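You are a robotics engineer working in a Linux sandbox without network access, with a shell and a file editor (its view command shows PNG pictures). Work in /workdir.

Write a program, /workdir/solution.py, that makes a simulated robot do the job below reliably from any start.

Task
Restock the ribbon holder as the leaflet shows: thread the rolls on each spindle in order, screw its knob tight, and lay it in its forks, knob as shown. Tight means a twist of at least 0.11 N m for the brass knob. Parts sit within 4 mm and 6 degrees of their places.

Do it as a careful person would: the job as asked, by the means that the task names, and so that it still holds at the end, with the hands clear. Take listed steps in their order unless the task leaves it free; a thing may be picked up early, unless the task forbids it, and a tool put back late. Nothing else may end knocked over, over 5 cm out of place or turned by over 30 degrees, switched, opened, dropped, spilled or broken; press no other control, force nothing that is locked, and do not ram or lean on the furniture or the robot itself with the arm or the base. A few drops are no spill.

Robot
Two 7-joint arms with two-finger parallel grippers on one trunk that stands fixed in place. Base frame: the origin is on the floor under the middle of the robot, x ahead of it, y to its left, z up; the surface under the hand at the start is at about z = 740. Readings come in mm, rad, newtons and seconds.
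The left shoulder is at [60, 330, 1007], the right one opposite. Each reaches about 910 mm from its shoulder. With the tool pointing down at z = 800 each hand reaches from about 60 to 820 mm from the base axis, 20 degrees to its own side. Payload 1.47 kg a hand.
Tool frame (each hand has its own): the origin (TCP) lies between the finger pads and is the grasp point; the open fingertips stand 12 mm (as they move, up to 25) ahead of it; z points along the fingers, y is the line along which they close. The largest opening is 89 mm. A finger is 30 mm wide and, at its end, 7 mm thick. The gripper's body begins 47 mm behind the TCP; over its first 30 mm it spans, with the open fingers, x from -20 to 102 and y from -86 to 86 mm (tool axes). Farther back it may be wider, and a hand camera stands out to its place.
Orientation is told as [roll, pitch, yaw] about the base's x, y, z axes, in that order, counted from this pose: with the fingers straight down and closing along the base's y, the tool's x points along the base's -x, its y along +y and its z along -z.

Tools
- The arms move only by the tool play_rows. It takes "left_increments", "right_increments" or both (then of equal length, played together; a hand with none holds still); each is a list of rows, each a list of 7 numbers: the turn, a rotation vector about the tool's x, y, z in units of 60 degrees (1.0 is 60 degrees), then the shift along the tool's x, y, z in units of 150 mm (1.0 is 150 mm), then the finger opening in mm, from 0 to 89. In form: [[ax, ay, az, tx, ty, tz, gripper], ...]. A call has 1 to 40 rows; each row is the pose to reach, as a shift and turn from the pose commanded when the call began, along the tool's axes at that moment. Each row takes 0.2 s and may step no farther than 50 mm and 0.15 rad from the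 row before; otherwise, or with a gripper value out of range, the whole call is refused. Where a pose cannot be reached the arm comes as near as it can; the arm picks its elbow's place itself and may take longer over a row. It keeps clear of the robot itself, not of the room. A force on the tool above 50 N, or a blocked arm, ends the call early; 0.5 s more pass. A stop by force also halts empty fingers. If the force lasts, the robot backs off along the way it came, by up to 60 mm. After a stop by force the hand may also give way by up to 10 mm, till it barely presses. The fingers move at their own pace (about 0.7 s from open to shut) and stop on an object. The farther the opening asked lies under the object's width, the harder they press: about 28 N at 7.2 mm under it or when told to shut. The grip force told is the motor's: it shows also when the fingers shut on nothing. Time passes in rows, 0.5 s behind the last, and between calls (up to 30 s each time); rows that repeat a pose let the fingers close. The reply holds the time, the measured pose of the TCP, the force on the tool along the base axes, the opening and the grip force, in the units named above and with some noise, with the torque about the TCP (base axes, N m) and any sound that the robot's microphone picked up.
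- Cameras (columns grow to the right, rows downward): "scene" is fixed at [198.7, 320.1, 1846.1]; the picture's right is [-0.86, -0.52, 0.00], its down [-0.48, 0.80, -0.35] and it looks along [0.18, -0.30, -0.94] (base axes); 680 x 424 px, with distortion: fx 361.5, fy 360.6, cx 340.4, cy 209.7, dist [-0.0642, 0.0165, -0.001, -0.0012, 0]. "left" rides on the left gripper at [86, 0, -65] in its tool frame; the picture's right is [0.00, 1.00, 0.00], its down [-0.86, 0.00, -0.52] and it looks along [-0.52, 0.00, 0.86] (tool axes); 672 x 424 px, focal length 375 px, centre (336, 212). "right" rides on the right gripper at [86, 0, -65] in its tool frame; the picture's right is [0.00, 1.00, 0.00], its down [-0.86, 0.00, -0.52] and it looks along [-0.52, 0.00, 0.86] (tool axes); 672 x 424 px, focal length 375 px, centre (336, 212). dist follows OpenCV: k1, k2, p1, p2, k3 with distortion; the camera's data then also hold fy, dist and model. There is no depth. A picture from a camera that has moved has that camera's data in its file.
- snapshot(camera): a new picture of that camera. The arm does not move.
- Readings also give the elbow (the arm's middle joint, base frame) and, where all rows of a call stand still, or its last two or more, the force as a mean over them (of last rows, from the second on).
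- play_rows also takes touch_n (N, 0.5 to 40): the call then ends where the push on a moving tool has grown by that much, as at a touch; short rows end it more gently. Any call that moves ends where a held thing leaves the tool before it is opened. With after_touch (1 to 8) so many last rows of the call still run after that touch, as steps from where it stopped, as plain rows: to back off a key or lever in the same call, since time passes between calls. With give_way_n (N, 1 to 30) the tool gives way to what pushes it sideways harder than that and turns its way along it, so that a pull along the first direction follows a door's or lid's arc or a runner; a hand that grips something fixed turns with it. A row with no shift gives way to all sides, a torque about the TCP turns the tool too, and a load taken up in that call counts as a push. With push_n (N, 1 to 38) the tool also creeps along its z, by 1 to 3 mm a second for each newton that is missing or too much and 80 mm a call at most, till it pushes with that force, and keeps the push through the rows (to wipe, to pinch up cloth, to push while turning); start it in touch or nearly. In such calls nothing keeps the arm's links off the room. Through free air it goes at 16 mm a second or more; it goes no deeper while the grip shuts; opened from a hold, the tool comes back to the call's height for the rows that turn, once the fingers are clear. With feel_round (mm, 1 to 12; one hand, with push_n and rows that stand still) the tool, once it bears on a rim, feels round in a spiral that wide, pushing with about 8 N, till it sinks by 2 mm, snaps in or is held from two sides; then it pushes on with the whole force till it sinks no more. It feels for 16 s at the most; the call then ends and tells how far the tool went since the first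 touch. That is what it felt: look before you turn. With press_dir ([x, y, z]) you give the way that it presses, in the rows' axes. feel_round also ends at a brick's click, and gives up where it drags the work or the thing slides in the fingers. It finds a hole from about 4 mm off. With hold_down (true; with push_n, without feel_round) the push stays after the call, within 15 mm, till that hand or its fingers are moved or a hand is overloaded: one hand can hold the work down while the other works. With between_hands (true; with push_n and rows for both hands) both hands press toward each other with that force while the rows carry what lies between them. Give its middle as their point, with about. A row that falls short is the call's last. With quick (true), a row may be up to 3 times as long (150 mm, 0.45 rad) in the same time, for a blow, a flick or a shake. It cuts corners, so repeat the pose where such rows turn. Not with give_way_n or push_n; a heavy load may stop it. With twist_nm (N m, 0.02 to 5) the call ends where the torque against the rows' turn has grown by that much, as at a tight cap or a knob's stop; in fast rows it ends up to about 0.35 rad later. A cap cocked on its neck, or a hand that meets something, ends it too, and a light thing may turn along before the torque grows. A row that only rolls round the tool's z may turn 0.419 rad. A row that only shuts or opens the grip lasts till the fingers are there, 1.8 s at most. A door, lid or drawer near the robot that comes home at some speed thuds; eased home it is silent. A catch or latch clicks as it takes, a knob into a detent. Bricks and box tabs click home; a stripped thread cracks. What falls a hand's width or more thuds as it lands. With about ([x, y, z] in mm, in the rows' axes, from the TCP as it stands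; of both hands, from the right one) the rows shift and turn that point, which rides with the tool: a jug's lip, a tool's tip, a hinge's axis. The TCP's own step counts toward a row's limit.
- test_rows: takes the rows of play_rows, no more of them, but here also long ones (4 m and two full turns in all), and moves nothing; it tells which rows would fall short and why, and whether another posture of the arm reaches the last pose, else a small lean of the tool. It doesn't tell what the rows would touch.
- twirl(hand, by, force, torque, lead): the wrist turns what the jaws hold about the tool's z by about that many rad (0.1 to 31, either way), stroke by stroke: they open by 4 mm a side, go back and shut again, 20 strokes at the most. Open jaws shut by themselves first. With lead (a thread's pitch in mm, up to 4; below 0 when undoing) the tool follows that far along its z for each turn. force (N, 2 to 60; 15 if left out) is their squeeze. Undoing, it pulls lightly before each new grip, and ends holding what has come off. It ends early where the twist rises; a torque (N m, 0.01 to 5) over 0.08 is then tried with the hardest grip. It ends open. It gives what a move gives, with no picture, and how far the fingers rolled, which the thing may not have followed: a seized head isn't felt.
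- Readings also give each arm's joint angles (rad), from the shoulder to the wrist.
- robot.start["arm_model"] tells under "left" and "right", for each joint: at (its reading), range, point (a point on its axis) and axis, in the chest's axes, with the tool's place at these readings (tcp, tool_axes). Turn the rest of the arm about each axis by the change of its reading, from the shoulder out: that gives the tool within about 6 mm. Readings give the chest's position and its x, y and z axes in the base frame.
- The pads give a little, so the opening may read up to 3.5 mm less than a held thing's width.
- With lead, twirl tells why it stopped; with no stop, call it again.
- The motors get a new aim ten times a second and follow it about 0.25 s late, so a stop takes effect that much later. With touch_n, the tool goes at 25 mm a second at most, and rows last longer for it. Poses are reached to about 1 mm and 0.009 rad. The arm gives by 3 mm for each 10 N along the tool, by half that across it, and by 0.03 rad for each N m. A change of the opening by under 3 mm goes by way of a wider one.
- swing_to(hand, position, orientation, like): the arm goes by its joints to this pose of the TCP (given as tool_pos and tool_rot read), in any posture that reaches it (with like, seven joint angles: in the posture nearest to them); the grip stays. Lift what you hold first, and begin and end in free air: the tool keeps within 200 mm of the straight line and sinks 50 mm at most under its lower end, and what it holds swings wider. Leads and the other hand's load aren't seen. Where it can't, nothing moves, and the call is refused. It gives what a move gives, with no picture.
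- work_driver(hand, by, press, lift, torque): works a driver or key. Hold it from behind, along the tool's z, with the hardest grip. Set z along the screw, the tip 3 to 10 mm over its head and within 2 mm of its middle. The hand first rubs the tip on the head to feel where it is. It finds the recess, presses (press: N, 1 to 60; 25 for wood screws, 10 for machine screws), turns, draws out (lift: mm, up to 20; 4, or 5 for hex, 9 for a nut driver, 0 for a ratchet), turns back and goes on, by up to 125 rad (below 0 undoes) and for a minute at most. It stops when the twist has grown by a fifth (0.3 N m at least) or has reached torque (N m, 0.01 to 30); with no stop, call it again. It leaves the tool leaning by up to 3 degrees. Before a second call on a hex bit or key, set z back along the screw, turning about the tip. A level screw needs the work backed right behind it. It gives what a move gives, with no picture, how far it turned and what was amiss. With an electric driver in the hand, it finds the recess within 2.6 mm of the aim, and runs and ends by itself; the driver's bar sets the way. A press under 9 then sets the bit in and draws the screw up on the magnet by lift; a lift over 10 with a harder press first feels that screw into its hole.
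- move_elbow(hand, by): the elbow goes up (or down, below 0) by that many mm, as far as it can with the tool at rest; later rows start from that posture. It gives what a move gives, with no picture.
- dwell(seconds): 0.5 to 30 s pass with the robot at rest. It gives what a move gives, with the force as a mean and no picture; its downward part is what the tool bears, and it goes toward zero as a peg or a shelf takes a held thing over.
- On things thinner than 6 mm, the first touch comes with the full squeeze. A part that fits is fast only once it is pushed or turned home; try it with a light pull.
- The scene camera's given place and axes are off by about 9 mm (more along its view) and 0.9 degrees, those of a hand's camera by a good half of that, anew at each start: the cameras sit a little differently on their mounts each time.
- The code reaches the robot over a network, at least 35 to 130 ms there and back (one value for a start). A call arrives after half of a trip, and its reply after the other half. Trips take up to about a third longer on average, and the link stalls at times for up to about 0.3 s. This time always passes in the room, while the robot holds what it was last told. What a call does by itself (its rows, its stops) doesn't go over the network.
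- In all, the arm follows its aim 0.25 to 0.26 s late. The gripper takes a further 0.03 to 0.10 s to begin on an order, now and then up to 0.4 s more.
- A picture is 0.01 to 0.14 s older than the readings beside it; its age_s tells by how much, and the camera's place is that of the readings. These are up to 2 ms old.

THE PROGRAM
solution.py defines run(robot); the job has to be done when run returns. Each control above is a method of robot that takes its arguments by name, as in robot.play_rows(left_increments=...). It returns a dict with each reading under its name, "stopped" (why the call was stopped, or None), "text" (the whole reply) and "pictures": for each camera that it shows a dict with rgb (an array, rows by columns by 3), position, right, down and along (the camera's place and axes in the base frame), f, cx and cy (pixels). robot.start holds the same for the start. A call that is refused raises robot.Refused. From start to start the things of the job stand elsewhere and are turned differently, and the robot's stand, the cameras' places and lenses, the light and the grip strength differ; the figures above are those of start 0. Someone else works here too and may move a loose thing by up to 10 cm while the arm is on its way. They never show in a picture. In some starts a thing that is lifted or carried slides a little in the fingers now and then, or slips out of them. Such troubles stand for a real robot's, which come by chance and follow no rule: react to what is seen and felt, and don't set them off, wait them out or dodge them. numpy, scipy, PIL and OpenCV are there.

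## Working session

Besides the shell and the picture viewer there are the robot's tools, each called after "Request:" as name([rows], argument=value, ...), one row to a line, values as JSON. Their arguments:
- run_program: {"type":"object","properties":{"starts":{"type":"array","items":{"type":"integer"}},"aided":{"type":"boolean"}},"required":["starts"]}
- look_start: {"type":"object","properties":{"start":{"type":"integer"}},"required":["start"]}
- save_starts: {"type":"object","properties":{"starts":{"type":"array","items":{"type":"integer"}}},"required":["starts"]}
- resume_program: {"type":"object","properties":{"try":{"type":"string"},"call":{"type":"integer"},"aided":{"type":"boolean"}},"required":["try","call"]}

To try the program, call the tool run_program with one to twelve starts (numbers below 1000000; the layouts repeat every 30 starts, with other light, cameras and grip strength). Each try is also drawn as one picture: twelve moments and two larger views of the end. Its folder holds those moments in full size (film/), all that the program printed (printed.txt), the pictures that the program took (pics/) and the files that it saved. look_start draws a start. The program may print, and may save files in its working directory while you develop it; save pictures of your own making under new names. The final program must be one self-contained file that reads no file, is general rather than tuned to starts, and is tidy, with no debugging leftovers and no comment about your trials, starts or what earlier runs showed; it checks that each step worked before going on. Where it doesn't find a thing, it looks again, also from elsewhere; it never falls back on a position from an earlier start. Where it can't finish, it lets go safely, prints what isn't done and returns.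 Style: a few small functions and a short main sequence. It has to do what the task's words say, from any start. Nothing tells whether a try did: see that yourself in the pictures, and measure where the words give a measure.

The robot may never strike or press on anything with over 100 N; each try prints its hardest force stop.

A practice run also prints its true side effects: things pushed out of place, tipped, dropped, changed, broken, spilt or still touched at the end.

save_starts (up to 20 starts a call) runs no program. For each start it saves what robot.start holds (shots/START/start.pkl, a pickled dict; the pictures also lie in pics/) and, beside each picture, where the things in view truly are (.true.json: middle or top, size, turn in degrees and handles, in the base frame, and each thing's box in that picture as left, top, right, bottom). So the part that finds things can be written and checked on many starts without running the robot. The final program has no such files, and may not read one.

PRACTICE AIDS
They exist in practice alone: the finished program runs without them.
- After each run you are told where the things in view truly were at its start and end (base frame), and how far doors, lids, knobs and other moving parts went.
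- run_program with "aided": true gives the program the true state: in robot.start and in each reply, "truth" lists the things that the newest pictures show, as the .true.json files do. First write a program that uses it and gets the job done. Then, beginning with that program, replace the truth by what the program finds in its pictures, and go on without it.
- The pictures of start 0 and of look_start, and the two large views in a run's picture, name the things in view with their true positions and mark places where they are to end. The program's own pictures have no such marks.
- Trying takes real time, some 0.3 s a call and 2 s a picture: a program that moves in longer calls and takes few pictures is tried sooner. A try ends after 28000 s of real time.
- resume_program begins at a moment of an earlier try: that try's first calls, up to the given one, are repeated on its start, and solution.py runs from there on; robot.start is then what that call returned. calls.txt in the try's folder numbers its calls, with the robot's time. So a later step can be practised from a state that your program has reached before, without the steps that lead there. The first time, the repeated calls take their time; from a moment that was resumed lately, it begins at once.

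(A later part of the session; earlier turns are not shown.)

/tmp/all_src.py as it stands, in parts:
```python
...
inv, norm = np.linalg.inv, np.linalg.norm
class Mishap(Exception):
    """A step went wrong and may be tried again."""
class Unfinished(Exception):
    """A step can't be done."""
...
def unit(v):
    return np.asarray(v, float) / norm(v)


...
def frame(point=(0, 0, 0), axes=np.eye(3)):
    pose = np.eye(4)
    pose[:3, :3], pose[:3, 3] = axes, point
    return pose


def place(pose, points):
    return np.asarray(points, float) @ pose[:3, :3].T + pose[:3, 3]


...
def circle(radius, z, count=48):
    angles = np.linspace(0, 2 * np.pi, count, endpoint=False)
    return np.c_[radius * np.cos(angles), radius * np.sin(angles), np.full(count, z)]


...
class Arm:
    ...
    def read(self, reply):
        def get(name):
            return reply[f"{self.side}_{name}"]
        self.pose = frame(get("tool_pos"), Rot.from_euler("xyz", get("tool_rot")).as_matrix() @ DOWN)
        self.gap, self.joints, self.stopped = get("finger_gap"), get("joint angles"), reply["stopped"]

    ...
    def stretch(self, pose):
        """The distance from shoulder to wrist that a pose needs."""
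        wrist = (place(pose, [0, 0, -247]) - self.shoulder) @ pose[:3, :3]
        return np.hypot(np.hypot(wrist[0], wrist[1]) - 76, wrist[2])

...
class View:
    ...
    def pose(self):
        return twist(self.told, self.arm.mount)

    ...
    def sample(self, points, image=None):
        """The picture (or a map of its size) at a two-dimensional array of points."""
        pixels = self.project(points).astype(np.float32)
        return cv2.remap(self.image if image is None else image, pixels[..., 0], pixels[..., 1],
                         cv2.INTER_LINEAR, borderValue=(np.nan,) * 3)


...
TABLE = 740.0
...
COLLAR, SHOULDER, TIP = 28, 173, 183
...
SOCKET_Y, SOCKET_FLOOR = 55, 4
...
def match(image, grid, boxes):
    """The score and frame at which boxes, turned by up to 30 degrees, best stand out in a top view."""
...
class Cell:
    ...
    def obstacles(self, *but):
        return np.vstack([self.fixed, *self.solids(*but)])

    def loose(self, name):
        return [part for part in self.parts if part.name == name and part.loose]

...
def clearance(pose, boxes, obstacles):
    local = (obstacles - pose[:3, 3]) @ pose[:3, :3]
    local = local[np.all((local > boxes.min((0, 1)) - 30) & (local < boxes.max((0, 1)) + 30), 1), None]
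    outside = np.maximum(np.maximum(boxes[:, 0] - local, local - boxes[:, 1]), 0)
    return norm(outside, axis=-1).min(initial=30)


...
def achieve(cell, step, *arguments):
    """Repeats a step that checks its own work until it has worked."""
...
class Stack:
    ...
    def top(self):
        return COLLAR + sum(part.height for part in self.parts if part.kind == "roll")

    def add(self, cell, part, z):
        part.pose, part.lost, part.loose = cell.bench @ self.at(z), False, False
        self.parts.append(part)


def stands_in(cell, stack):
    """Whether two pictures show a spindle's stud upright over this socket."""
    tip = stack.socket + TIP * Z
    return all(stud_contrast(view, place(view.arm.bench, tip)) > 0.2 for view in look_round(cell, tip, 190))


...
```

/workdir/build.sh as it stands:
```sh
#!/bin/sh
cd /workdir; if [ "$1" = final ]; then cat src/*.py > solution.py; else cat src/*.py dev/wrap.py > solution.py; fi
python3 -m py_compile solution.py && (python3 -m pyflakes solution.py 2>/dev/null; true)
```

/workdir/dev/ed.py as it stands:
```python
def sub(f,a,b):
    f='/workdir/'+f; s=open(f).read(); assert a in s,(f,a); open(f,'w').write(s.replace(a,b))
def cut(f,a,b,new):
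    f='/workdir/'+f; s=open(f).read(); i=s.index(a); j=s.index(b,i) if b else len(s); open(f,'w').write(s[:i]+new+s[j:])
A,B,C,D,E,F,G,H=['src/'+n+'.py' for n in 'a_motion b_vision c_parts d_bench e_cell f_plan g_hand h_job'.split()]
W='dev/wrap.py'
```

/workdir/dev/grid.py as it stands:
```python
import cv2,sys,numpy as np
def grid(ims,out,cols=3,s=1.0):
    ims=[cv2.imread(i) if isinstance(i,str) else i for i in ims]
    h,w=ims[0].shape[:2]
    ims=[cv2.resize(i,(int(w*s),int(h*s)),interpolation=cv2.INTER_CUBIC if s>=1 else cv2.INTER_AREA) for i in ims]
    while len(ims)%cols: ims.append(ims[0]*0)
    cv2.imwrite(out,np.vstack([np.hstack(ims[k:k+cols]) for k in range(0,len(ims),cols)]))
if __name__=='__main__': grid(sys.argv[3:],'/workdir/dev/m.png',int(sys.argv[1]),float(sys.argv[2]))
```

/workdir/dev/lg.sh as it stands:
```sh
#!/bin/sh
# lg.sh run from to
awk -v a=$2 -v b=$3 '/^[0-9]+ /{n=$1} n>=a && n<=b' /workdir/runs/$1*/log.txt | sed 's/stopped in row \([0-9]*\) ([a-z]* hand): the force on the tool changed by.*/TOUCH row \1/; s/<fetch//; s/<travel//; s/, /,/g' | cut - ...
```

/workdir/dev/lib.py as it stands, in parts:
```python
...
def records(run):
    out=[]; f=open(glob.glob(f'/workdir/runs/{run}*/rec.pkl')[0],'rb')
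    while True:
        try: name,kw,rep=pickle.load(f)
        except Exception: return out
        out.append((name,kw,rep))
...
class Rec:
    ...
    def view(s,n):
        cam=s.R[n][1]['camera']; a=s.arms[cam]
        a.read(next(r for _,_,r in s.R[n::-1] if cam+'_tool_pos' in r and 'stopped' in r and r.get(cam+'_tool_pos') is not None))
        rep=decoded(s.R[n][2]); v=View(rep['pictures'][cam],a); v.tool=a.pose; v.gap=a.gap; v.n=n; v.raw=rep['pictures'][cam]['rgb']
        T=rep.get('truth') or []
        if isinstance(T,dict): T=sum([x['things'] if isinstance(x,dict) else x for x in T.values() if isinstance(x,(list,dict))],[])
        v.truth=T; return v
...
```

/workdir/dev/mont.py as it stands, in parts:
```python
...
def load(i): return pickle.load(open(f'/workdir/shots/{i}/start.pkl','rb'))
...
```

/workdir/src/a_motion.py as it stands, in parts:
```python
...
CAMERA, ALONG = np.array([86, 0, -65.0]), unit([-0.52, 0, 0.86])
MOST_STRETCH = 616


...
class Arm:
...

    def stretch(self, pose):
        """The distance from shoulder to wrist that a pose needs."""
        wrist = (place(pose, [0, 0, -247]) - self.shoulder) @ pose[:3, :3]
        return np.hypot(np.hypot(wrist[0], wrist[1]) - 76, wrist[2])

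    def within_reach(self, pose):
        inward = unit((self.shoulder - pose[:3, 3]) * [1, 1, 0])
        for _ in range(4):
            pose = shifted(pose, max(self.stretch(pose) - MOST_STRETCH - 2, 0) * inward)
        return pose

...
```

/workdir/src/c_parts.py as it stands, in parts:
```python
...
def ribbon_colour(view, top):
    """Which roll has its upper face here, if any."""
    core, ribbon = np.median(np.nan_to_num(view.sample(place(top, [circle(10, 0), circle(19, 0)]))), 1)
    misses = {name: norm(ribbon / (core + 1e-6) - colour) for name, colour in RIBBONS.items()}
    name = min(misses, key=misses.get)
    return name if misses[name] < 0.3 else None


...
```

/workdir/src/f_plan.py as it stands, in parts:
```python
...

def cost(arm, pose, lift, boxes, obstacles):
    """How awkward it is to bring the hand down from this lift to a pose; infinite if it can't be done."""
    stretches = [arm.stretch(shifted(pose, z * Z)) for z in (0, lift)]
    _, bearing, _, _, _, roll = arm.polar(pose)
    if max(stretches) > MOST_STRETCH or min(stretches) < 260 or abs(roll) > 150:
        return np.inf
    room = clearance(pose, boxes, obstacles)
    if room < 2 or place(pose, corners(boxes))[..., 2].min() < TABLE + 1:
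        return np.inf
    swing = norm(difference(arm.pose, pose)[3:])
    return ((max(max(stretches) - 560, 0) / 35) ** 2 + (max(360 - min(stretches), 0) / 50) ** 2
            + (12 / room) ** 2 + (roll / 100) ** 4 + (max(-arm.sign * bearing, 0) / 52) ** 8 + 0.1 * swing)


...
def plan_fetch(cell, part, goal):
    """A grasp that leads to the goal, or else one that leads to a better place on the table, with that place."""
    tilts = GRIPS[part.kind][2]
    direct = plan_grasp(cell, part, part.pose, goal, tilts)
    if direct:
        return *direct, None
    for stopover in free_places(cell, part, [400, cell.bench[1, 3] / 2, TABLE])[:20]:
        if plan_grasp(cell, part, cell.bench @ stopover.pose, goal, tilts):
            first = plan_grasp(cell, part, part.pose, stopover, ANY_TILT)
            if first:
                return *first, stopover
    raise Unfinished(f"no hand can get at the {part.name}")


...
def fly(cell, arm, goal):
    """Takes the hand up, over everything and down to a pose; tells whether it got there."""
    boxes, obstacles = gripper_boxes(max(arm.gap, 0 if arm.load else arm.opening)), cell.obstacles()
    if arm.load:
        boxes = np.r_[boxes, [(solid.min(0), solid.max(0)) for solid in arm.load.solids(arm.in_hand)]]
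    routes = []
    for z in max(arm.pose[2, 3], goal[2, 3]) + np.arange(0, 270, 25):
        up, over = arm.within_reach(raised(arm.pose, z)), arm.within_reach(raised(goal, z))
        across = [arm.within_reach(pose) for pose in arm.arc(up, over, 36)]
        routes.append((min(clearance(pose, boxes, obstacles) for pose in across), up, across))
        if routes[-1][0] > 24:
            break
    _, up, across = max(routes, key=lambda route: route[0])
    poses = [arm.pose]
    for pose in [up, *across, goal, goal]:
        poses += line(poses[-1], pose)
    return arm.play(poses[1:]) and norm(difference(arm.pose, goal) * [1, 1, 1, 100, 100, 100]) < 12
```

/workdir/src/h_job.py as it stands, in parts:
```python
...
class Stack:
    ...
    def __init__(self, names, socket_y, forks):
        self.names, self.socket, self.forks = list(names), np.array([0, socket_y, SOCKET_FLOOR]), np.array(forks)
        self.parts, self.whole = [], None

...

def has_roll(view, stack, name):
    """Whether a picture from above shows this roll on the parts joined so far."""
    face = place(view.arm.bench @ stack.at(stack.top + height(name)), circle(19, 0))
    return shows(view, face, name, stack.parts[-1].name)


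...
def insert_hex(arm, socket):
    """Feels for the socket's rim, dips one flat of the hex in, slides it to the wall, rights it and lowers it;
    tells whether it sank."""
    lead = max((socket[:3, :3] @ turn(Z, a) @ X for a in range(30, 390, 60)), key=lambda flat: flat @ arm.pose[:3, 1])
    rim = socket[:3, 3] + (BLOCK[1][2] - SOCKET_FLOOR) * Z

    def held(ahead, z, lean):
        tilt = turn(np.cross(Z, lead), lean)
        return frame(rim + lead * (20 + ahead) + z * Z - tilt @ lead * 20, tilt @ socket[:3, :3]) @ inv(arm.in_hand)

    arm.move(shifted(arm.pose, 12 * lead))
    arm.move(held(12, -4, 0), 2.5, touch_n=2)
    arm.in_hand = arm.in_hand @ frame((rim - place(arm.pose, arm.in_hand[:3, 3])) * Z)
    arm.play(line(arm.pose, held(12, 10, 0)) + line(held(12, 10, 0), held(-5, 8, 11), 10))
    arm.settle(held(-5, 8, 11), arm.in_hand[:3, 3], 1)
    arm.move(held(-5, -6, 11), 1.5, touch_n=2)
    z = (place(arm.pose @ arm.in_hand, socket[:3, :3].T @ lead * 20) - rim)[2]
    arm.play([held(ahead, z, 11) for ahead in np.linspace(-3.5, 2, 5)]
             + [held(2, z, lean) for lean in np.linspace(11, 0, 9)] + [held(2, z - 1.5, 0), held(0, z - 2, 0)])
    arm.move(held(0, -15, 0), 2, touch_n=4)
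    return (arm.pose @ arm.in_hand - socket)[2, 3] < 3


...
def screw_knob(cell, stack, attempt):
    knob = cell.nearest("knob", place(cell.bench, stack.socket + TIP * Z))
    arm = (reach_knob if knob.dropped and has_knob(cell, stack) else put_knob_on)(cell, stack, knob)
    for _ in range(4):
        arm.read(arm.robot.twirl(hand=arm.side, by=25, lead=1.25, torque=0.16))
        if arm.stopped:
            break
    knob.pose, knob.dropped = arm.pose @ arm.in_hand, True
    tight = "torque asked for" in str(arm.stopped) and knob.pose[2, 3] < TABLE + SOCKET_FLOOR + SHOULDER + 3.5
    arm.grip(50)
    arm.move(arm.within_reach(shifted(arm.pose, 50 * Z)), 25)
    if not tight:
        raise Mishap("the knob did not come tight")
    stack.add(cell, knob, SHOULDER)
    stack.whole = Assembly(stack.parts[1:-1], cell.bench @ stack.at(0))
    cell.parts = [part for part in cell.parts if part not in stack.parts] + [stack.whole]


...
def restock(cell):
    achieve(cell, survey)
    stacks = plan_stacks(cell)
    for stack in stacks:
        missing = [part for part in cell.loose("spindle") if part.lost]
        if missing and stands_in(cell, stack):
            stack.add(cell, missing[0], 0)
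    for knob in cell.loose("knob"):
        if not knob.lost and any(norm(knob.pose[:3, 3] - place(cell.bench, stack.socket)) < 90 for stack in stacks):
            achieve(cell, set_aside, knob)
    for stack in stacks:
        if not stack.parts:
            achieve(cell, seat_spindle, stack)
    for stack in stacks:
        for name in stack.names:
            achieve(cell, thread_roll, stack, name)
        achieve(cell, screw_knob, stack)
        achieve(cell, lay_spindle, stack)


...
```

```bash
cd /workdir; for d in runs/02[01]_* runs/019_*; do echo -n "$(basename $d): "; grep -h " screw_knob 0" $d/log.txt | sed 's/.*screw_knob 0 \[[^,]*,[^,]*, \([0-9.]*\)\].*ez [0-9]* \(.*\)/\1 \2/' | sed 's/\([0-9.]*\) .*rolled \(by \)*\([0-9.-]*\).*/\1:\3/' | cut -c1-40 | tr '\n' '|'; echo; done
```

```text
020_start60: 960.3  fingers rolled: 18.675 strokes: 7|956.8  fingers rolled: 15.708 strokes: 6|956.1 the twist at the wrist rose to the|964.7  fingers rolled: 18.326 strokes: 7|962.7  fingers rolled: 15.708 strokes: 6|962.1 the twist at the wrist rose to the|
020_start61: 964.9  fingers rolled: 18.326 strokes: 7|962.7  fingers rolled: 15.533 strokes: 6|962.3 the twist at the wrist rose to the|962.4  fingers rolled: 18.326 strokes: 7|960.2  fingers rolled: 15.708 strokes: 6|960.5 the twist at the wrist rose to the|
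020_start62: 963.7  fingers rolled: 19.024 strokes: 7|961.9  fingers rolled: 15.708 strokes: 6|962.3 the twist at the wrist rose to the|962.8  hardest press of base, trunk or a|959.6  hardest press of base, trunk or a|958.1 the twist at the wrist rose to the|
020_start63: 962.8  fingers rolled: 18.151 strokes: 7|960.5  fingers rolled: 15.708 strokes: 6|960.3 the twist at the wrist rose to the|961.6  fingers rolled: 19.199 strokes: 7|958.6  fingers rolled: 15.708 strokes: 6|957.8 the twist at the wrist rose to the|
020_start65: 962.8  fingers rolled: 18.675 strokes: 7|960.1  fingers rolled: 15.708 strokes: 6|959.9 the twist at the wrist rose to the|963.4  fingers rolled: 17.802 strokes: 7|961.0  fingers rolled: 15.708 strokes: 6|960.0 the twist at the wrist rose to the|
020_start66: 961.7  fingers rolled: 17.977 strokes: 7|958.8  fingers rolled: 15.533 strokes: 6|957.8 the twist at the wrist rose to the|961.9  fingers rolled: 18.5 strokes: 7|958.8  fingers rolled: 15.708 strokes: 6|957.3 the twist at the wrist rose to the|
020_start67: 
020_start74: 963.5  fingers rolled: 17.802 strokes: 7|960.9  fingers rolled: 15.708 strokes: 6|960.9 the twist at the wrist rose to the|964.0  fingers rolled: 19.024 strokes: 7|961.9  fingers rolled: 15.708 strokes: 6|961.1 the twist at the wrist rose to the|
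020_start76: 962.9  fingers rolled: 17.802 strokes: 7|960.5  fingers rolled: 15.708 strokes: 6|959.3 the twist at the wrist rose to the|963.5  fingers rolled: 19.024 strokes: 7|961.1  fingers rolled: 15.882 strokes: 6|961.2 the twist at the wrist rose to the|
020_start77: 963.4  fingers rolled: 17.802 strokes: 7|961.1  fingers rolled: 15.708 strokes: 6|959.9 the twist at the wrist rose to the|965.0  fingers rolled: 18.85 strokes: 7|961.9  fingers rolled: 15.708 strokes: 6|961.2 the twist at the wrist rose to the|
020_start78: 962.0  fingers rolled: 18.151 strokes: 7|958.7  fingers rolled: 15.708 strokes: 6|957.8 the twist at the wrist rose to the|967.6  fingers rolled: 18.675 strokes: 7|966.3  fingers rolled: 15.708 strokes: 6|966.5 the twist at the wrist rose to the|962.6 the twist at the wrist rose to the|
020_start79: 962.3  fingers rolled: 18.85 strokes: 7|960.8  fingers rolled: 15.359 strokes: 6|960.0 the twist at the wrist rose to the|963.7  fingers rolled: 17.802 strokes: 7|961.0  fingers rolled: 15.708 strokes: 6|960.7 the twist at the wrist rose to the|
021_start64: 962.8  fingers rolled: 19.373 strokes: 7|960.5  fingers rolled: 15.533 strokes: 6|960.4 the twist at the wrist rose to the|964.5  fingers rolled: 19.199 strokes: 7|962.2  fingers rolled: 15.708 strokes: 6|962.9 the twist at the wrist rose to the|
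021_start67: 963.3  fingers rolled: 19.024 strokes: 7|960.1  fingers rolled: 15.359 strokes: 6|959.3 the twist at the wrist rose to the|965.5  fingers rolled: 19.199 strokes: 7|963.2  fingers rolled: 15.882 strokes: 6|962.7 the twist at the wrist rose to the|
021_start70: 963.4  fingers rolled: 17.802 strokes: 7|962.4  fingers rolled: 15.882 strokes: 6|961.3 the twist at the wrist rose to the|962.3  fingers rolled: 18.85 strokes: 7|960.7  fingers rolled: 15.708 strokes: 6|960.4 the twist at the wrist rose to the|
021_start71: 
021_start73: 962.8  fingers rolled: 18.675 strokes: 7|962.6  fingers rolled: 15.359 strokes: 6|963.1 the twist at the wrist rose to the|963.9 the twist at the wrist rose to the|962.4 the twist at the wrist rose to the|963.8  fingers rolled: 18.151 strokes: 7|964.1  fingers rolled: 15.882 strokes: 6|963.7 the twist at the wrist rose to the|963.1 the twist at the wrist rose to the|962.7 the twist at the wrist rose to the|
021_start81: 
021_start82: 964.5  fingers rolled: 17.628 strokes: 7|961.5  fingers rolled: 15.708 strokes: 6|960.9 the twist at the wrist rose to the|961.4  fingers rolled: 19.024 strokes: 7|960.8  fingers rolled: 15.708 strokes: 6|961.5 the twist at the wrist rose to the|
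021_start83: 962.1  fingers rolled: 18.151 strokes: 7|958.8  fingers rolled: 15.708 strokes: 6|958.1 the twist at the wrist rose to the|963.3  fingers rolled: 17.802 strokes: 7|961.2  fingers rolled: 15.708 strokes: 6|961.0 the twist at the wrist rose to the|
021_start85: 963.0  fingers rolled: 17.802 strokes: 7|960.9  fingers rolled: 15.708 strokes: 6|960.0 the twist at the wrist rose to the|964.3  fingers rolled: 17.628 strokes: 7|961.0  fingers rolled: 15.708 strokes: 6|960.2 the twist at the wrist rose to the|
021_start87: 962.9  fingers rolled: 17.628 strokes: 7|960.7  fingers rolled: 15.708 strokes: 6|959.6 the twist at the wrist rose to the|962.9  fingers rolled: 18.5 strokes: 7|959.9  fingers rolled: 15.708 strokes: 6|959.7 the twist at the wrist rose to the|
021_start88: 962.3  fingers rolled: 17.977 strokes: 7|960.2  fingers rolled: 15.533 strokes: 6|959.8 the twist at the wrist rose to the|963.0  fingers rolled: 17.977 strokes: 7|960.8  fingers rolled: 15.882 strokes: 6|960.3 the twist at the wrist rose to the|
021_start89: 962.5  fingers rolled: 18.5 strokes: 7|959.8  fingers rolled: 15.708 strokes: 6|959.9 the twist at the wrist rose to the|961.8  fingers rolled: 17.802 strokes: 7|958.0  fingers rolled: 15.708 strokes: 6|957.6 the twist at the wrist rose to the|
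019_start34: 964.0  fingers rolled: 19.373 strokes: 7|961.7  fingers rolled: 15.533 strokes: 6|960.9 the twist at the wrist rose to the|964.0  fingers rolled: 19.548 strokes: 7|963.8  fingers rolled: 15.708 strokes: 6|964.4 the twist at the wrist rose to the|962.5 the twist at the wrist rose to the|
019_start45: 964.4  fingers rolled: 18.5 strokes: 7|963.0  fingers rolled: 15.359 strokes: 6|962.5 the twist at the wrist rose to the|963.9  fingers rolled: 18.5 strokes: 7|961.5  fingers rolled: 15.708 strokes: 6|961.4 the twist at the wrist rose to the|
019_start50: 964.1  fingers rolled: 18.326 strokes: 7|962.1  fingers rolled: 15.708 strokes: 6|961.5 the twist at the wrist rose to the|962.6  fingers rolled: 18.326 strokes: 7|962.5  fingers rolled: 15.708 strokes: 6|962.3 the twist at the wrist rose to the|
019_start54: 962.3  fingers rolled: 17.802 strokes: 7|959.1  fingers rolled: 15.708 strokes: 6|957.7 the twist at the wrist rose to the|963.1  fingers rolled: 18.675 strokes: 7|960.3  fingers rolled: 15.708 strokes: 6|960.0 the twist at the wrist rose to the|
019_start56: 962.8  fingers rolled: 17.977 strokes: 7|959.7  fingers rolled: 15.533 strokes: 6|957.9 the twist at the wrist rose to the|964.3  fingers rolled: 18.85 strokes: 7|963.0  fingers rolled: 15.708 strokes: 6|962.1 the twist at the wrist rose to the|
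019_start68: 963.8  fingers rolled: 18.326 strokes: 7|962.0  fingers rolled: 15.708 strokes: 6|962.2 the twist at the wrist rose to the|963.7  fingers rolled: 18.85 strokes: 7|961.6  fingers rolled: 15.708 strokes: 6|960.9 the twist at the wrist rose to the|
019_start69: 963.1  fingers rolled: 17.802 strokes: 7|959.6  fingers rolled: 15.708 strokes: 6|958.3 the twist at the wrist rose to the|963.8  fingers rolled: 19.024 strokes: 7|961.8  fingers rolled: 15.708 strokes: 6|961.8 the twist at the wrist rose to the|
019_start72: 961.4  fingers rolled: 18.326 strokes: 7|959.9  fingers rolled: 15.533 strokes: 6|960.2 the twist at the wrist rose to the|962.2  fingers rolled: 17.802 strokes: 7|959.3  fingers rolled: 15.708 strokes: 6|957.6 the twist at the wrist rose to the|
```

```bash
cd /workdir; grep -l "hardest press" runs/0[12]*/log.txt; grep -h "hardest press" runs/020_start62/log.txt | cut -c1-400 | head -5; grep -c "hardest press" runs/020_start62/log.txt; ls runs/020_start62; cd dev; cat > t1.py <<'E'
from lib import *
R=records('020_start62')
for n,(name,kw,rep) in enumerate(R):
    if name=='twirl': print(n,{k:v for k,v in rep.items() if not k.startswith(('left','right','chest','text','truth'))})
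E
python3 t1.py
```

```text
runs/018_start43/log.txt
runs/020_start62/log.txt
263 t662 l move<take<fetch<thread_roll 7 [684.9, -76.3, 816.3] F [1.7, 0.2, -0.1] gap 73.8 q [0.4, 0.8, 0.2, 1.6, -0.0, 0.1, -0.2] ez 1168 stopped in row 5 (left hand): the arm was blocked (forearm on something outside); the commanded pose is now the measured one the left forearm leant on something, up to 57 N hardest press of base, trunk or arm so far: 57 N stops so far: 1
264 t663 l move<take<fetch<thread_roll 3 [671.1, -70.0, 822.3] F [-0.2, -0.7, -1.2] gap 73.8 q [0.4, 0.8, 0.1, 1.6, -0.0, 0.1, -0.2] ez 1180  the left forearm leant on something, up to 11 N hardest press of base, trunk or arm so far: 57 N stops so far: 1
265 t671 l fly<look_at<seek<fetch<thread_roll 40 [291.0, 639.4, 1098.6] F [0.3, 0.2, -0.6] gap 73.8 q [-0.4, -0.4, -0.4, 2.0, -0.2, 1.4, -0.0] ez 1294  hardest press of base, trunk or arm so far: 57 N stops so far: 1
266 t673 l fly<look_at<seek<fetch<thread_roll 5 [230.5, 640.8, 1100.9] F [0.1, 1.0, 0.1] gap 73.8 q [-0.5, -0.5, -0.4, 2.1, -0.2, 1.5, 0.0] ez 1289  hardest press of base, trunk or arm so far: 57 N stops so far: 1
267 t680 r fly<look_at<seek<fetch<thread_roll 31 [568.9, -69.8, 1020.3] F [0.8, 0.1, 0.4] gap 88.9 q [-0.5, 0.0, 1.0, 2.0, -0.5, 0.7, 0.9] ez 1300  hardest press of base, trunk or arm so far: 57 N stops so far: 1
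124
cal.pkl
calls.txt
film
film.png
log.txt
pics
printed.txt
rec.pkl
solution.py
206 {'stopped': None, 't': 470.9, 'fingers rolled': 19.024, 'strokes': 7, 'pictures': {}}
207 {'stopped': None, 't': 533.4, 'fingers rolled': 15.708, 'strokes': 6, 'pictures': {}}
208 {'stopped': 'the twist at the wrist rose to the torque asked for', 't': 558.1, 'fingers rolled': 2.478, 'strokes': 3, 'pictures': {}}
375 {'stopped': None, 't': 903.1, 'hardest press of base, trunk or arm so far': '57 N', 'stops so far': 1, 'fingers rolled': 19.024, 'strokes': 7, 'pictures': {}}
376 {'stopped': None, 't': 963.8, 'hardest press of base, trunk or arm so far': '57 N', 'stops so far': 1, 'fingers rolled': 15.708, 'strokes': 6, 'pictures': {}}
377 {'stopped': 'the twist at the wrist rose to the torque asked for', 't': 988.5, 'hardest press of base, trunk or arm so far': '57 N', 'stops so far': 1, 'fingers rolled': 2.478, 'strokes': 3, 'pictures': {}}
```

```bash
cd /workdir; diff <(sed '/======== dev wrapper/,$d' runs/020_start62/solution.py) <(cat src/*.py) | head -120; dev/lg.sh 020_start62 250 275 260; grep -m2 "hardest press" runs/018_start43/log.txt | cut -c1-400
```

```text
139a140,144
>     @property
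>     def flipped(self):
>         """Whether the shoulder has turned over, which leaves it little of its range."""
>         return abs(self.joints[2]) > 1.6
> 
398c403
<         self.play = SHOULDER - COLLAR - pitch * len(rolls)
---
>         self.play, self.gap = SHOULDER - COLLAR - pitch * len(rolls), 0
635c640,642
<     pose, share = trace(views, rough, edges, darkness, (9, 9, 0, 0, 0, 0.1), (14, 6, 2, 1))
---
>     fits = [trace(views, shifted(rough, offset), edges, darkness, (9, 9, 0, 0, 0, 0.1), (14, 6, 2, 1))
>             for offset in [0 * X, *circle(15, 0, 6)]]
>     pose, share = max(fits, key=lambda fit: fit[1])
738a746,747
>     if norm(difference(cell.arms[0].bench, cell.arms[1].bench)[:3]) > 5:
>         raise Mishap("the cameras disagree on the holder's place")
958a968,970
>     if arm.flipped:
>         straighten(cell, arm)
>         travel(cell, arm, start)
1124,1126c1136,1138
<     arm.play(line(arm.pose, held(12, 10, 0)) + line(held(12, 10, 0), held(-2.5, 10, 8), 10))
<     arm.settle(held(-2.5, 10, 8), arm.in_hand[:3, 3], 0.7)
<     arm.move(held(-2.5, -6, 8), 1.5, touch_n=2)
---
>     arm.play(line(arm.pose, held(12, 10, 0)) + line(held(12, 10, 0), held(-5, 8, 11), 10))
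>     arm.settle(held(-5, 8, 11), arm.in_hand[:3, 3], 1)
>     arm.move(held(-5, -6, 11), 1.5, touch_n=2)
1128,1129c1140,1141
<     arm.play([held(ahead, z, 8) for ahead in (-1, 0.5, 2)] + [held(2, z, lean) for lean in np.linspace(8, 0, 7)]
<              + [held(2, z - 1.5, 0), held(0, z - 2, 0)])
---
>     arm.play([held(ahead, z, 11) for ahead in np.linspace(-3.5, 2, 5)]
>              + [held(2, z, lean) for lean in np.linspace(11, 0, 9)] + [held(2, z - 1.5, 0), held(0, z - 2, 0)])
1244,1248c1256,1262
<     if arm.move(pose, 10, touch_n=3):
<         arm.settle(pose, tolerance=0.8)
<         arm.grip(whole.width - 4)
<         arm.move(shifted(arm.pose, (3 - whole.play) * axis), 1.5)
<         arm.grip(whole.width + 14)
---
>     if not arm.move(pose, 10, touch_n=4) or norm((arm.pose - pose)[:3, 3]) > 6:
>         raise Mishap("the fingers did not get to the last roll")
>     arm.settle(pose, tolerance=0.8)
>     arm.grip(whole.width - 4)
>     arm.move(shifted(arm.pose, (1.5 - whole.gap) * axis), 1.5)
>     arm.grip(whole.width + 14)
>     whole.gap = 0
1257,1258c1271,1272
<         arm.move(shifted(hover, -(lift + 6) * Z), 2, touch_n=6)
<         if abs(arm.pose[2, 3] - pose[2, 3]) < 5:
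---
>         arm.move(shifted(hover, -(lift + 10) * Z), 2, touch_n=6)
>         if arm.pose[2, 3] < pose[2, 3] + 8:
1284c1298,1299
<     arm.in_hand = arm.in_hand @ frame(-whole.play * whole.standing * Z)
---
>     if whole.standing:  # lifted by a roll, the spindle sinks until its knob bears on the rolls
>         arm.in_hand, whole.gap = arm.in_hand @ frame(-whole.play * Z), whole.play
1286c1301
<     check_hold(arm, (9, 9, 9, 0, 0, 0))
---
>     check_hold(arm, (2, 2, 9, 0, 0, 0))
1290c1305,1306
<     close_gap(arm, whole)
---
>     if whole.gap:
>         close_gap(arm, whole)
1332,1333d1347
< 
< 
250 t637 l move<take<thread_roll 7 [563.7,-63.2,769.1] F [0.6,-0.1,-0.1] gap 73.7 q [0.9,0.7,-0.2,1.8,-0.9,0.4,1.8] ez 1198 
251 t639 l grip<take<thread_roll 2 [563.6,-63.1,769.1] F [-1.1,0.2,0.0] gap 57.3 q [0.9,0.7,-0.2,1.8,-0.9,0.5,1.8] ez 1198 
252 t640 l move<take<thread_roll 5 [563.5,-62.4,794.7] F [-0.1,-0.6,-0.4] gap 57.3 q [0.9,0.6,-0.2,1.8,-0.9,0.5,1.7] ez 1213 
253 t644 l fly<thread_roll 13 [514.9,63.3,965.1] F [0.8,0.3,-0.2] gap 57.3 q [0.8,-0.0,-0.1,2.2,-0.8,0.6,1.4] ez 1300 
254 snapshot look<check_hold<thread_roll
    best_trace teal [-0.1 -0.4 -0.7 -0.   0.   0. ] 0.91 at [520.8  64.3 935.3]
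255 t645 l move<slide_on<thread_roll 2 [515.0,63.3,967.3] F [0.4,-0.3,-0.9] gap 57.3 q [0.8,-0.0,-0.1,2.2,-0.8,0.6,1.4] ez 1303 
256 t650 l move<slide_on<thread_roll 24 [513.7,63.2,856.5] F [0.3,0.6,-0.3] gap 57.3 q [0.8,0.2,-0.2,2.3,-1.1,0.4,1.7] ez 1287 
257 t651 l grip<release<thread_roll 2 [513.7,63.2,856.5] F [-0.4,-0.1,-0.4] gap 71.8 q [0.8,0.2,-0.2,2.3,-1.1,0.4,1.7] ez 1287 
258 t653 l move<release<thread_roll 7 [513.2,62.8,985.3] F [0.3,0.3,0.1] gap 71.8 q [0.8,-0.1,-0.1,2.2,-0.7,0.7,1.4] ez 1301 
259 snapshot look<thread_roll
    shows teal pink True
    plan_fetch black left tilt 35 polar [ 732.1  -33.2 -238.    -0.1   -0.6   -6.8] stretch 535 stopover None
260 t658 l fly<confirm<thread_roll 17 [673.0,-67.0,824.5] F [-0.2,-0.1,-0.2] gap 73.8 q [0.4,0.8,0.2,1.6,-0.0,0.1,-0.2] ez 1184 
261 snapshot look<confirm<thread_roll
    locate black True (array([676.9,-73.9,753.9]),array([0.,0.,1.]))
262 t659 l fly<take<thread_roll 4 [672.5,-72.2,824.2] F [0.5,0.1,0.0] gap 73.8 q [0.4,0.8,0.1,1.6,-0.0,0.1,-0.2] ez 1181 
263 t662 l move<take<thread_roll 7 [684.9,-76.3,816.3] F [1.7,0.2,-0.1] gap 73.8 q [0.4,0.8,0.2,1.6,-0.0,0.1,-0.2] ez 1168 stopped in row 5 (left hand): the arm was blocked (forearm on something outside); the commanded pose is now the measured one the left for
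264 t663 l move<take<thread_roll 3 [671.1,-70.0,822.3] F [-0.2,-0.7,-1.2] gap 73.8 q [0.4,0.8,0.1,1.6,-0.0,0.1,-0.2] ez 1180  the left forearm leant on something,up to 11 N hardest press of base,trunk or arm so far: 57 N stops so far: 1
!!! thread_roll: the fingers met something over the black
265 t671 l fly<look_at<seek<thread_roll 40 [291.0,639.4,1098.6] F [0.3,0.2,-0.6] gap 73.8 q [-0.4,-0.4,-0.4,2.0,-0.2,1.4,-0.0] ez 1294  hardest press of base,trunk or arm so far: 57 N stops so far: 1
266 t673 l fly<look_at<seek<thread_roll 5 [230.5,640.8,1100.9] F [0.1,1.0,0.1] gap 73.8 q [-0.5,-0.5,-0.4,2.1,-0.2,1.5,0.0] ez 1289  hardest press of base,trunk or arm so far: 57 N stops so far: 1
267 t680 r fly<look_at<seek<thread_roll 31 [568.9,-69.8,1020.3] F [0.8,0.1,0.4] gap 88.9 q [-0.5,0.0,1.0,2.0,-0.5,0.7,0.9] ez 1300  hardest press of base,trunk or arm so far: 57 N stops so far: 1
268 snapshot look<look_at<seek<thread_roll
269 t683 r fly<straighten<look_at<seek<thread_roll 15 [445.8,-229.8,1176.9] F [-0.1,-0.2,0.0] gap 88.9 q [-0.5,-0.3,0.6,1.6,0.2,1.7,-0.2] ez 1300  hardest press of base,trunk or arm so far: 57 N stops so far: 1
270 t685 r swing<straighten<look_at<seek<thread_roll 0 [446.2,-226.1,1176.6] F [-0.6,1.1,0.5] gap 88.9 q [0.3,-0.2,-0.1,1.6,-0.0,1.7,0.0] ez 1305  hardest press of base,trunk or arm so far: 57 N stops so far: 1
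271 t689 r fly<look_at<seek<thread_roll 16 [679.8,19.1,1020.3] F [-0.5,0.2,0.4] gap 88.9 q [0.6,0.5,0.0,1.4,-0.4,0.8,0.8] ez 1242  hardest press of base,trunk or arm so far: 57 N stops so far: 1
272 snapshot look<look_at<seek<thread_roll
273 t691 r fly<look_at<seek<thread_roll 9 [676.9,-163.9,1021.1] F [-0.4,0.7,1.1] gap 88.9 q [0.3,0.2,0.0,1.8,-0.3,0.6,0.5] ez 1283  hardest press of base,trunk or arm so far: 57 N stops so far: 1
274 snapshot look<look_at<seek<thread_roll
    locate black True (array([676.5,-73.3,753.9]),array([0.,0.,1.]))
    plan_fetch black right tilt 35 polar [ 663.9   22.3 -238.     0.4   -0.5   37.7] stretch 493 stopover None
275 t696 r fly<confirm<thread_roll 19 [672.8,-76.5,823.3] F [0.2,0.4,0.6] gap 73.8 q [-0.1,0.7,0.5,1.8,0.5,0.3,-1.3] ez 1208  hardest press of base,trunk or arm so far: 57 N stops so far: 1
378 t1063 l fly<travel<take<lay_spindle 4 [537.8, 68.7, 869.5] F [1.1, 1.0, 1.1] gap 74.0 q [2.4, -1.3, -2.4, 2.2, -1.2, -0.9, -0.4] stopped in row 4 (left hand): the arm was blocked (forearm on something outside); the commanded pose is now the measured one the left forearm leant on something, up to 39 N hardest press of base, trunk or arm so far: 35 N stops so far: 3
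379 t1065 l fly<travel<take<lay_spindle 4 [539.0, 69.2, 867.9] F [0.7, -0.1, 0.2] gap 74.0 q [2.4, -1.3, -2.4, 2.2, -1.2, -0.9, -0.4] stopped in row 4 (left hand): the arm was blocked (forearm on something outside); the commanded pose is now the measured one the left forearm leant on something, up to 23 N hardest press of base, trunk or arm so far: 35 N stops so far: 4
```

```bash
cd /workdir/dev; cat > t1.py <<'E'
from lib import *
def fk(start,side,q):
    m=start['arm_model'][side]; T=frame(start['chest position']); P=[];A=[]
    for p,a,at,qq in zip(m['point'],m['axis'],m['at'],q):
        P.append(place(T,p)); A.append(T[:3,:3]@a)
        R=Rot.from_rotvec(np.array(a)*(qq-at)).as_matrix(); T=T@frame(np.array(p)-R@p,R)
    return np.array(P),np.array(A),place(T,m['tcp'])
def seg(p,a,b):
    t=np.clip((p-a)@(b-a)/((b-a)@(b-a)),0,1); return norm(a+t*(b-a)-p),t
def meet(p,a,q,b):
    t=np.linalg.lstsq(np.c_[a,-b],q-p,rcond=None)[0]; return p+t[0]*a
if __name__=='__main__':
  R=records('020_start62'); st=R[0][2]; arm=Arm(types.SimpleNamespace(start=st),'left')
  print(np.array(st['arm_model']['left']['range']))
  for n in (0,250,256,260,262,263,264):
    rep=R[n][2]; P,A,tcp=fk(st,'left',rep['left_joint angles']); arm.read(rep)
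    w=meet(P[4],A[4],P[5],A[5]); w7=place(arm.pose,[0,0,-247]); d=(arm.shoulder-w7)@arm.pose[:3,:3]*[1,1,0]; est=w7+76*arm.pose[:3,:3]@unit(d)
    print(n,'wrist',w,'est',est,'elbow',rep['left_elbow'],norm(w-rep['left_elbow']).round(),norm(arm.shoulder-rep['left_elbow']).round(),'tcp err',tcp-arm.pose[:3,3],'to stud',norm(w-[520.8,64.3,927]),seg(np.array([520.8,64.3,927]),w,np.array(rep['left_elbow'])))
  print(P)
E
python3 t1.py; cp t1.py fk.py
```

```text
[[-3.1  3.1]
 [-2.   2.1]
 [-3.1  3.1]
 [-0.1  3.2]
 [-3.1  3.1]
 [-1.7  3.1]
 [-3.1  3.1]]
0 wrist [ 304.9  299.3 1339. ] est [ 300.7  284.9 1339.3] elbow [-18.3, 417.7, 1278.0] 350.0 295.0 tcp err [-0.4 -0.3 -0.1] to stud 521.1535283272796 (np.float64(521.1535283272796), np.float64(0.0))
250 wrist [421.1 -11.1 978.1] est [386.4 -22.8 952.7] elbow [204.2, 155.5, 1198.5] 351.0 297.0 tcp err [-1.   0.1 -0.5] to stud 135.04381383500115 (np.float64(135.04381383500115), np.float64(0.0))
256 wrist [ 371.1  114.1 1066. ] est [ 327.8   93.2 1033.5] elbow [138.1, 262.5, 1287.6] 354.0 299.0 tcp err [-0.2  0.2  0.1] to stud 210.2468367232316 (np.float64(210.2468367232316), np.float64(0.0))
260 wrist [509.   52.7 984. ] est [508.9  52.6 984.3] elbow [276.0, 221.2, 1184.6] 351.0 300.0 tcp err [-0.1 -0.4 -0. ] to stud 59.322780431387024 (np.float64(59.322780431387024), np.float64(0.0))
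262 wrist [509.2  48.8 983.5] est [508.7  48.  983.9] elbow [275.6, 215.5, 1181.0] 348.0 300.0 tcp err [-0.1  0.5 -0.6] to stud 59.68332897899475 (np.float64(59.68332897899475), np.float64(0.0))
263 wrist [514.5  47.7 966.7] est [514.6  47.  966.6] elbow [282.0, 215.7, 1168.5] 351.0 298.0 tcp err [-0.7  0.   0.3] to stud 43.523297708255015 (np.float64(43.523297708255015), np.float64(0.0))
264 wrist [508.1  51.  982.2] est [507.3  49.6 982.4] elbow [271.7, 217.2, 1180.7] 351.0 296.0 tcp err [ 0.6  1.3 -0. ] to stud 58.22500864374629 (np.float64(58.22500864374629), np.float64(0.0))
[[  59.7  330.  1007. ]
 [  59.7  330.  1007. ]
 [ 242.6  241.7 1218.2]
 [ 273.1  218.7 1182.1]
 [ 508.1   51.   982.2]
 [ 508.1   51.   982.2]
 [ 605.8  -14.4  945.3]]
```

```bash
cd /workdir/dev; cat > t1.py <<'E'
from lib import *
from fk import fk,seg,meet
import re
def est(arm,pose,up):
    w7=place(pose,[0,0,-247]); z=pose[:3,2]; tgt=(arm.shoulder+w7)/2+up*Z if up else arm.shoulder
    d=tgt-w7; return w7+76*unit(d-z*(d@z))
rows=[];errs=[]
for d in sorted(glob.glob('/workdir/runs/0[12][901]_start*')):
    run=os.path.basename(d)
    if not os.path.exists(d+'/rec.pkl') or run<'019': continue
    R=records(run); st=R[0][2]; arms={s:Arm(types.SimpleNamespace(start=st),s) for s in('left','right')}
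    log={int(l.split()[0]):l.split()[3] for l in open(d+'/log.txt') if re.match(r'\d+ t\d',l)}
    B=pickle.load(open('layouts.pkl','rb'))[int(run.split('start')[1])%30][0]
    studs=[place(B,[0,y,187]) for y in(55,-55)]
    first=min([n for n,w in log.items() if 'thread_roll' in w],default=9999); lay=sorted(n for n,w in log.items() if w.startswith('grip<take<lay'))
    for n,(name,kw,rep) in enumerate(R):
        if n not in log or n<first: continue
        s=kw.get('hand') or('left' if 'left_increments' in kw else 'right'); a=arms[s]; a.read(rep)
        P,A,_=fk(st,s,a.joints); w=P[4]; e=np.array(rep[s+'_elbow'])
        dist=[seg(t,w,e)[0] for t in studs]
        rows.append((min(dist),run,n,log[n][:40],w[2],bool(lay and n>lay[0]),np.round(a.joints,1).tolist()))
        if log[n].startswith(('grip<take','grip<release')): errs.append([norm(est(a,a.pose,u)-w) for u in(0,100,200,300)]+[w[2],'lay' in log[n]])
rows.sort(key=lambda r:r[0]); seen=set()
for r in rows:
    if (r[1],r[2]//8) in seen: continue
    seen.add((r[1],r[2]//8)); print(round(r[0]),*r[1:4],round(r[4]),*r[5:])
    if len(seen)>18: break
errs=np.array(errs)
for m in(0,1): print(np.percentile(errs[errs[:,5]==m],[1,50,75,90,99],axis=0))
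E
time python3 t1.py
```

```text
24 019_start72 383 move<take<fetch<thread_roll 928 True [0.4, 0.9, 0.3, 1.7, -0.1, 0.0, -0.2]
24 019_start72 384 grip<take<fetch<thread_roll 929 True [0.4, 0.9, 0.3, 1.7, -0.1, 0.0, -0.2]
44 020_start62 263 move<take<fetch<thread_roll 967 True [0.4, 0.8, 0.2, 1.6, -0.0, 0.1, -0.2]
58 020_start62 264 move<take<fetch<thread_roll 982 True [0.4, 0.8, 0.1, 1.6, -0.0, 0.1, -0.2]
81 021_start64 335 move<close_gap<lay_spindle 1003 True [0.7, 1.2, -0.6, 1.0, 0.3, 0.6, -1.2]
82 021_start64 337 move<close_gap<lay_spindle 1003 True [0.7, 1.1, -0.6, 1.0, 0.3, 0.5, -1.2]
82 021_start73 400 move<close_gap<lay_spindle 1008 True [1.0, 1.1, -0.8, 1.2, 0.4, 0.6, -1.1]
82 021_start73 398 move<settle<close_gap<lay_spindle 1008 True [1.0, 1.1, -0.8, 1.2, 0.4, 0.6, -1.1]
83 021_start82 257 move<take<fetch<thread_roll 932 True [0.7, 1.0, -0.2, 1.4, 0.6, 0.2, -0.4]
83 021_start67 377 move<close_gap<lay_spindle 1005 True [1.0, 1.1, -0.7, 1.1, 0.4, 0.5, -1.1]
84 020_start74 89 move<take<fetch<thread_roll 930 False [0.9, 1.0, -0.9, 1.9, 0.9, 0.2, 0.3]
86 021_start67 375 grip<release<lay_spindle 1004 True [0.9, 1.0, -0.7, 1.3, 0.5, 0.4, -1.3]
86 020_start63 410 move<settle<close_gap<lay_spindle 1013 True [0.9, 1.0, -0.7, 1.2, 0.1, 0.6, -0.9]
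88 019_start34 396 move<lay_spindle 1015 True [0.1, 1.0, 0.4, 1.1, -0.9, 0.6, -0.6]
88 021_start85 277 grip<take<fetch<thread_roll 974 True [0.9, 0.8, -0.1, 1.7, -1.0, 0.4, 1.6]
92 019_start34 411 move<settle<take<lay_spindle 1016 True [0.1, 1.0, 0.4, 1.1, -0.8, 0.6, -0.8]
93 021_start83 284 grip<take<fetch<thread_roll 930 True [0.6, 1.0, 0.0, 1.3, 0.3, 0.2, -0.3]
95 020_start63 407 grip<release<lay_spindle 1010 True [0.9, 1.0, -0.7, 1.4, 0.1, 0.5, -1.0]
99 019_start34 236 move<lay_spindle 1025 True [0.1, 0.9, 0.4, 1.2, -0.6, 0.8, -0.9]
[[   0.9    0.9    0.6    0.6  916.1    0. ]
 [  50.4   33.1   15.9    9.8 1028.7    0. ]
 [  60.3   43.2   25.2   14.3 1077.4    0. ]
 [  73.    55.6   33.1   22.9 1103.     0. ]
 [  96.5   84.1   80.7  111.9 1135.3    0. ]]
[[   0.9    0.5    2.1    2.5  843.7    1. ]
 [  39.8   30.1   19.7    9.7 1003.8    1. ]
 [  65.5   38.8   21.4   13.3 1055.1    1. ]
 [  67.    39.9   25.7   21.9 1071.3    1. ]
 [ 130.2  123.7  124.   127.5 1093.7    1. ]]
real	0m12.185s
user	0m6.672s
sys	0m0.934s
```

```bash
cd /workdir/dev; cat > e.py <<'E'
from ed import *
sub(A,'''    def stretch(self, pose):
        """The distance from shoulder to wrist that a pose needs."""
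        wrist = (place(pose, [0, 0, -247]) - self.shoulder) @ pose[:3, :3]
        return np.hypot(np.hypot(wrist[0], wrist[1]) - 76, wrist[2])
''','''    def stretch(self, pose):
        """The distance from shoulder to wrist that a pose needs."""
        x, y, z = place(inv(pose), self.shoulder) - HEEL
        return np.hypot(np.hypot(x, y) - WRIST_OFFSET, z)

    def wrists(self, pose):
        """Where the wrist is at a pose, with the elbow low, halfway or on top."""
        toward = (place(inv(pose), self.shoulder + np.outer([0, 300, 600], Z)) - HEEL) * [1, 1, 0]
        return place(pose, HEEL + WRIST_OFFSET * toward / norm(toward, axis=1, keepdims=True))
''')
sub(A,'''MOST_STRETCH = 616
''','''HEEL = np.array([0, 0, -247.0])  # the wrist lies beside this point of the tool's axis, on the elbow's side
WRIST_OFFSET, WRIST_RADIUS, MOST_STRETCH = 76, 55, 616
''')
sub(F,'''def cost(arm,''','''def room_at(arm, pose, boxes, obstacles):
    """The least distance from hand or wrist to an obstacle."""
    tall = obstacles[obstacles[:, 2] > arm.wrists(pose)[:, 2].min() - WRIST_RADIUS - 30, None]
    return min(clearance(pose, boxes, obstacles), norm(tall - arm.wrists(pose), axis=-1).min(initial=99) - WRIST_RADIUS)


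def cost(arm,''')
sub(F,"room = clearance(pose, boxes, obstacles)","room = room_at(arm, pose, boxes, obstacles)")
sub(F,"min(clearance(pose, boxes, obstacles) for pose in across)","min(room_at(arm, pose, boxes, obstacles) for pose in across)")
sub(F,'''                return *first, stopover
    raise Unfinished(f"no hand can get at the {part.name}")''','''                return *first, stopover
    part.lost = True
    raise Mishap(f"no hand can get at the {part.name}")''')
sub(C,'''    core, ribbon = np.median(np.nan_to_num(view.sample(place(top, [circle(10, 0), circle(19, 0)]))), 1)
''','''    rings = view.sample(place(top, [circle(10, 0), circle(19, 0)]))
    if np.isnan(rings[0]).any():
        return None
    core, ribbon = np.median(np.nan_to_num(rings), 1)
''')
sub(H,"return (arm.pose @ arm.in_hand - socket)[2, 3] < 3","return (arm.pose @ arm.in_hand - socket)[2, 3] < 7")
sub(H,"self.parts, self.whole = [], None","self.parts, self.whole, self.turned = [], None, 0")
sub(H,'''        arm.read(arm.robot.twirl(hand=arm.side, by=25, lead=1.25, torque=0.16))
        if arm.stopped:''','''        reply = arm.robot.twirl(hand=arm.side, by=25, lead=1.25, torque=0.16)
        arm.read(reply)
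        stack.turned += reply["fingers rolled"]
        if arm.stopped:''')
sub(H,"and knob.pose[2, 3] < TABLE + SOCKET_FLOOR + SHOULDER + 3.5","and stack.turned > 25  # a cocked knob jams in its first turns")
sub(H,'''    for stack in stacks:
        missing = [part for part in cell.loose("spindle") if part.lost]
        if missing and stands_in(cell, stack):
            stack.add(cell, missing[0], 0)
''','''    for stack in stacks:
        achieve(cell, check_socket, stack)
''')
sub(H,'''def has_roll(''','''def check_socket(cell, stack, attempt):
    """Notes a spindle that is seated already, in place of the one that the survey found least clearly."""
    if stands_in(cell, stack):
        stack.add(cell, cell.loose("spindle")[-1], 0)


def has_roll(''')
E
python3 e.py; cd ..; ./build.sh; cd dev; (time python3 w6.py $(seq 0 14)) > /tmp/p1.txt 2>&1 & cd /workdir/dev; (time python3 w6.py $(seq 15 29)) > /tmp/p2.txt 2>&1; wait; cat /tmp/p1.txt /tmp/p2.txt
```

```text
0 [420  20] Sl0 Sl0 | l35 l35 l45 l35 l45 l35 l35 Kr0 Ll80 | r35 r35 r35 r35 r35 Kr0 Ll80 13s
1 [470  20] Sr0 Sr0 | l35 l35 l35 l35 l35 r35 l35 Kr0 Ll80 | r35 r35 r35 r35 r35 Kr0 Ll80 12s
2 [520 120] Sl0 Sl0 | l35 l35 l35 l35 l35 l35 l35 Kl0 Ll80 | r35 r35 r35 r35 r35 Kr0 Ll80 13s
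3 [570  70] Sr35>l0 Sr0 | l35 l35 l35 l35 l35 l35 l35 Kl0 Ll80 | r35 r35 r35 r35 r35 Kl0 Ll80 13s
Traceback (most recent call last):
  File "/workdir/dev/w6.py", line 34, in <module>
    p=near_('knob',s); o.append('K'+tag(cell,p,Goal(s.at(TIP-3),12,s.parts))); s.add(cell,p,SHOULDER)
                                    ~~~^^^^^^^^^^^^^^^^^^^^^^^^^^^^^^^^^^^^^
  File "/workdir/dev/w6.py", line 14, in tag
    try: arm,grip,pose,stop=plan_fetch(cell,part,goal)
                            ~~~~~~~~~~^^^^^^^^^^^^^^^^
  File "/tmp/all_src.py", line 904, in plan_fetch
    raise Mishap(f"no hand can get at the {part.name}")
lib.Mishap: no hand can get at the knob

real	1m11.584s
user	1m9.392s
sys	0m0.212s
15 [570  70] Sl0 Sr80>l0 | l35 l35 l35 l35 l35 l35 l35 Kl35>l0 Ll80 | r35 r35 r45 r35 r35 Kr0 Ll80 16s
16 [470  70] Sr0 Sr0 | l35 l35 l35 l35 l35 l35 l35 Kl0 Ll80 | r35 r35 r35 l35 r35 Kl0 Ll80 14s
17 [470  70] Sl0 Sr0 | l35 l35 l35 l35 l35 l35 l35 Kl0 Ll80 | r35 l35 r35 r35 r35 Kr0 Ll80 12s
18 [520  20] Sl0 Sr0 | l35 l35 l35 l35 l35 l35 l35 Kl0 Ll80 | r35 r35 r35 r35 r35 Kr0 Ll90 13s
19 [520 -30] Sl0 Sr0 | l35 l35 l35 l35 l35 l35 l35 Kl0 Ll90 | r35 r35 l35 r35 r35 Kr0 Lr80 11s
20 [570 120] Sl0 Sl0 | l35 l35 l35 l35 l35 l35 l35 Kl20(3)>l0 Ll80 | r35 r35 r35 r35 r35 Kr0 Ll90 11s
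21 [470 120] Sl0 Sl0 | l35 l35 l45 l35 l35 l35 l35 Kl0 Ll80 | r35 r35 r35 r35 r35 Kl0 Ll80 10s
22 [520 170] Sl0 Sl0 | l35 l45 l35 l35 l35 l35 l35 Kl0 Ll80 | r35 r35 l35 r35 r35 Kl0 Ll80 10s
23 [520 170] Sl0 Sl0 | l35 l35 l35 l35 l35 l35 l35 Kl0 Ll80 | r35 r35 r35 l35 r35 Kl0 Ll80 10s
24 [520 170] Sl12 Sl35>l0 | l35 l35 l35 l35 l35 l35 l35 Kl0 Ll80 | l35 r35 l35 r35 l35 Kl0 Ll80 11s
25 [420  70] Sl0 Sr0 | l35 l35 l35 l35 l35 l35 l45 Kl0 Ll80 | r35 l35 r35 r35 r35 Kl0 Ll80 10s
26 [420  70] Sl0 Sr0 | l45 l35 l35 l35 l35 l35 l35 Kl0 Ll80 | r45 r35 r35 r35 r35 Kl0 Ll80 11s
27 [470  20] Sl0 Sr12 | l35 l35 l35 l35 l35 l35 l35 Kr0 Ll80 | r35 r35 r35 r35 r35 Kr0 Ll80 11s
28 [470  20] Sr0 Sr0 | l35 l35 l35 l35 l35 l35 l35 Kl0 Ll80 | r35 r35 r35 r35 r35 Kr0 Ll80 11s
29 [470 120] Sl0 Sl0 | l35 l35 l35 l35 l35 l35 l35 Kl0 Ll80 | r35 r35 r35 r35 r35 Kl35>l0 Ll80 12s

real	2m51.322s
user	2m49.602s
sys	0m0.163s
```

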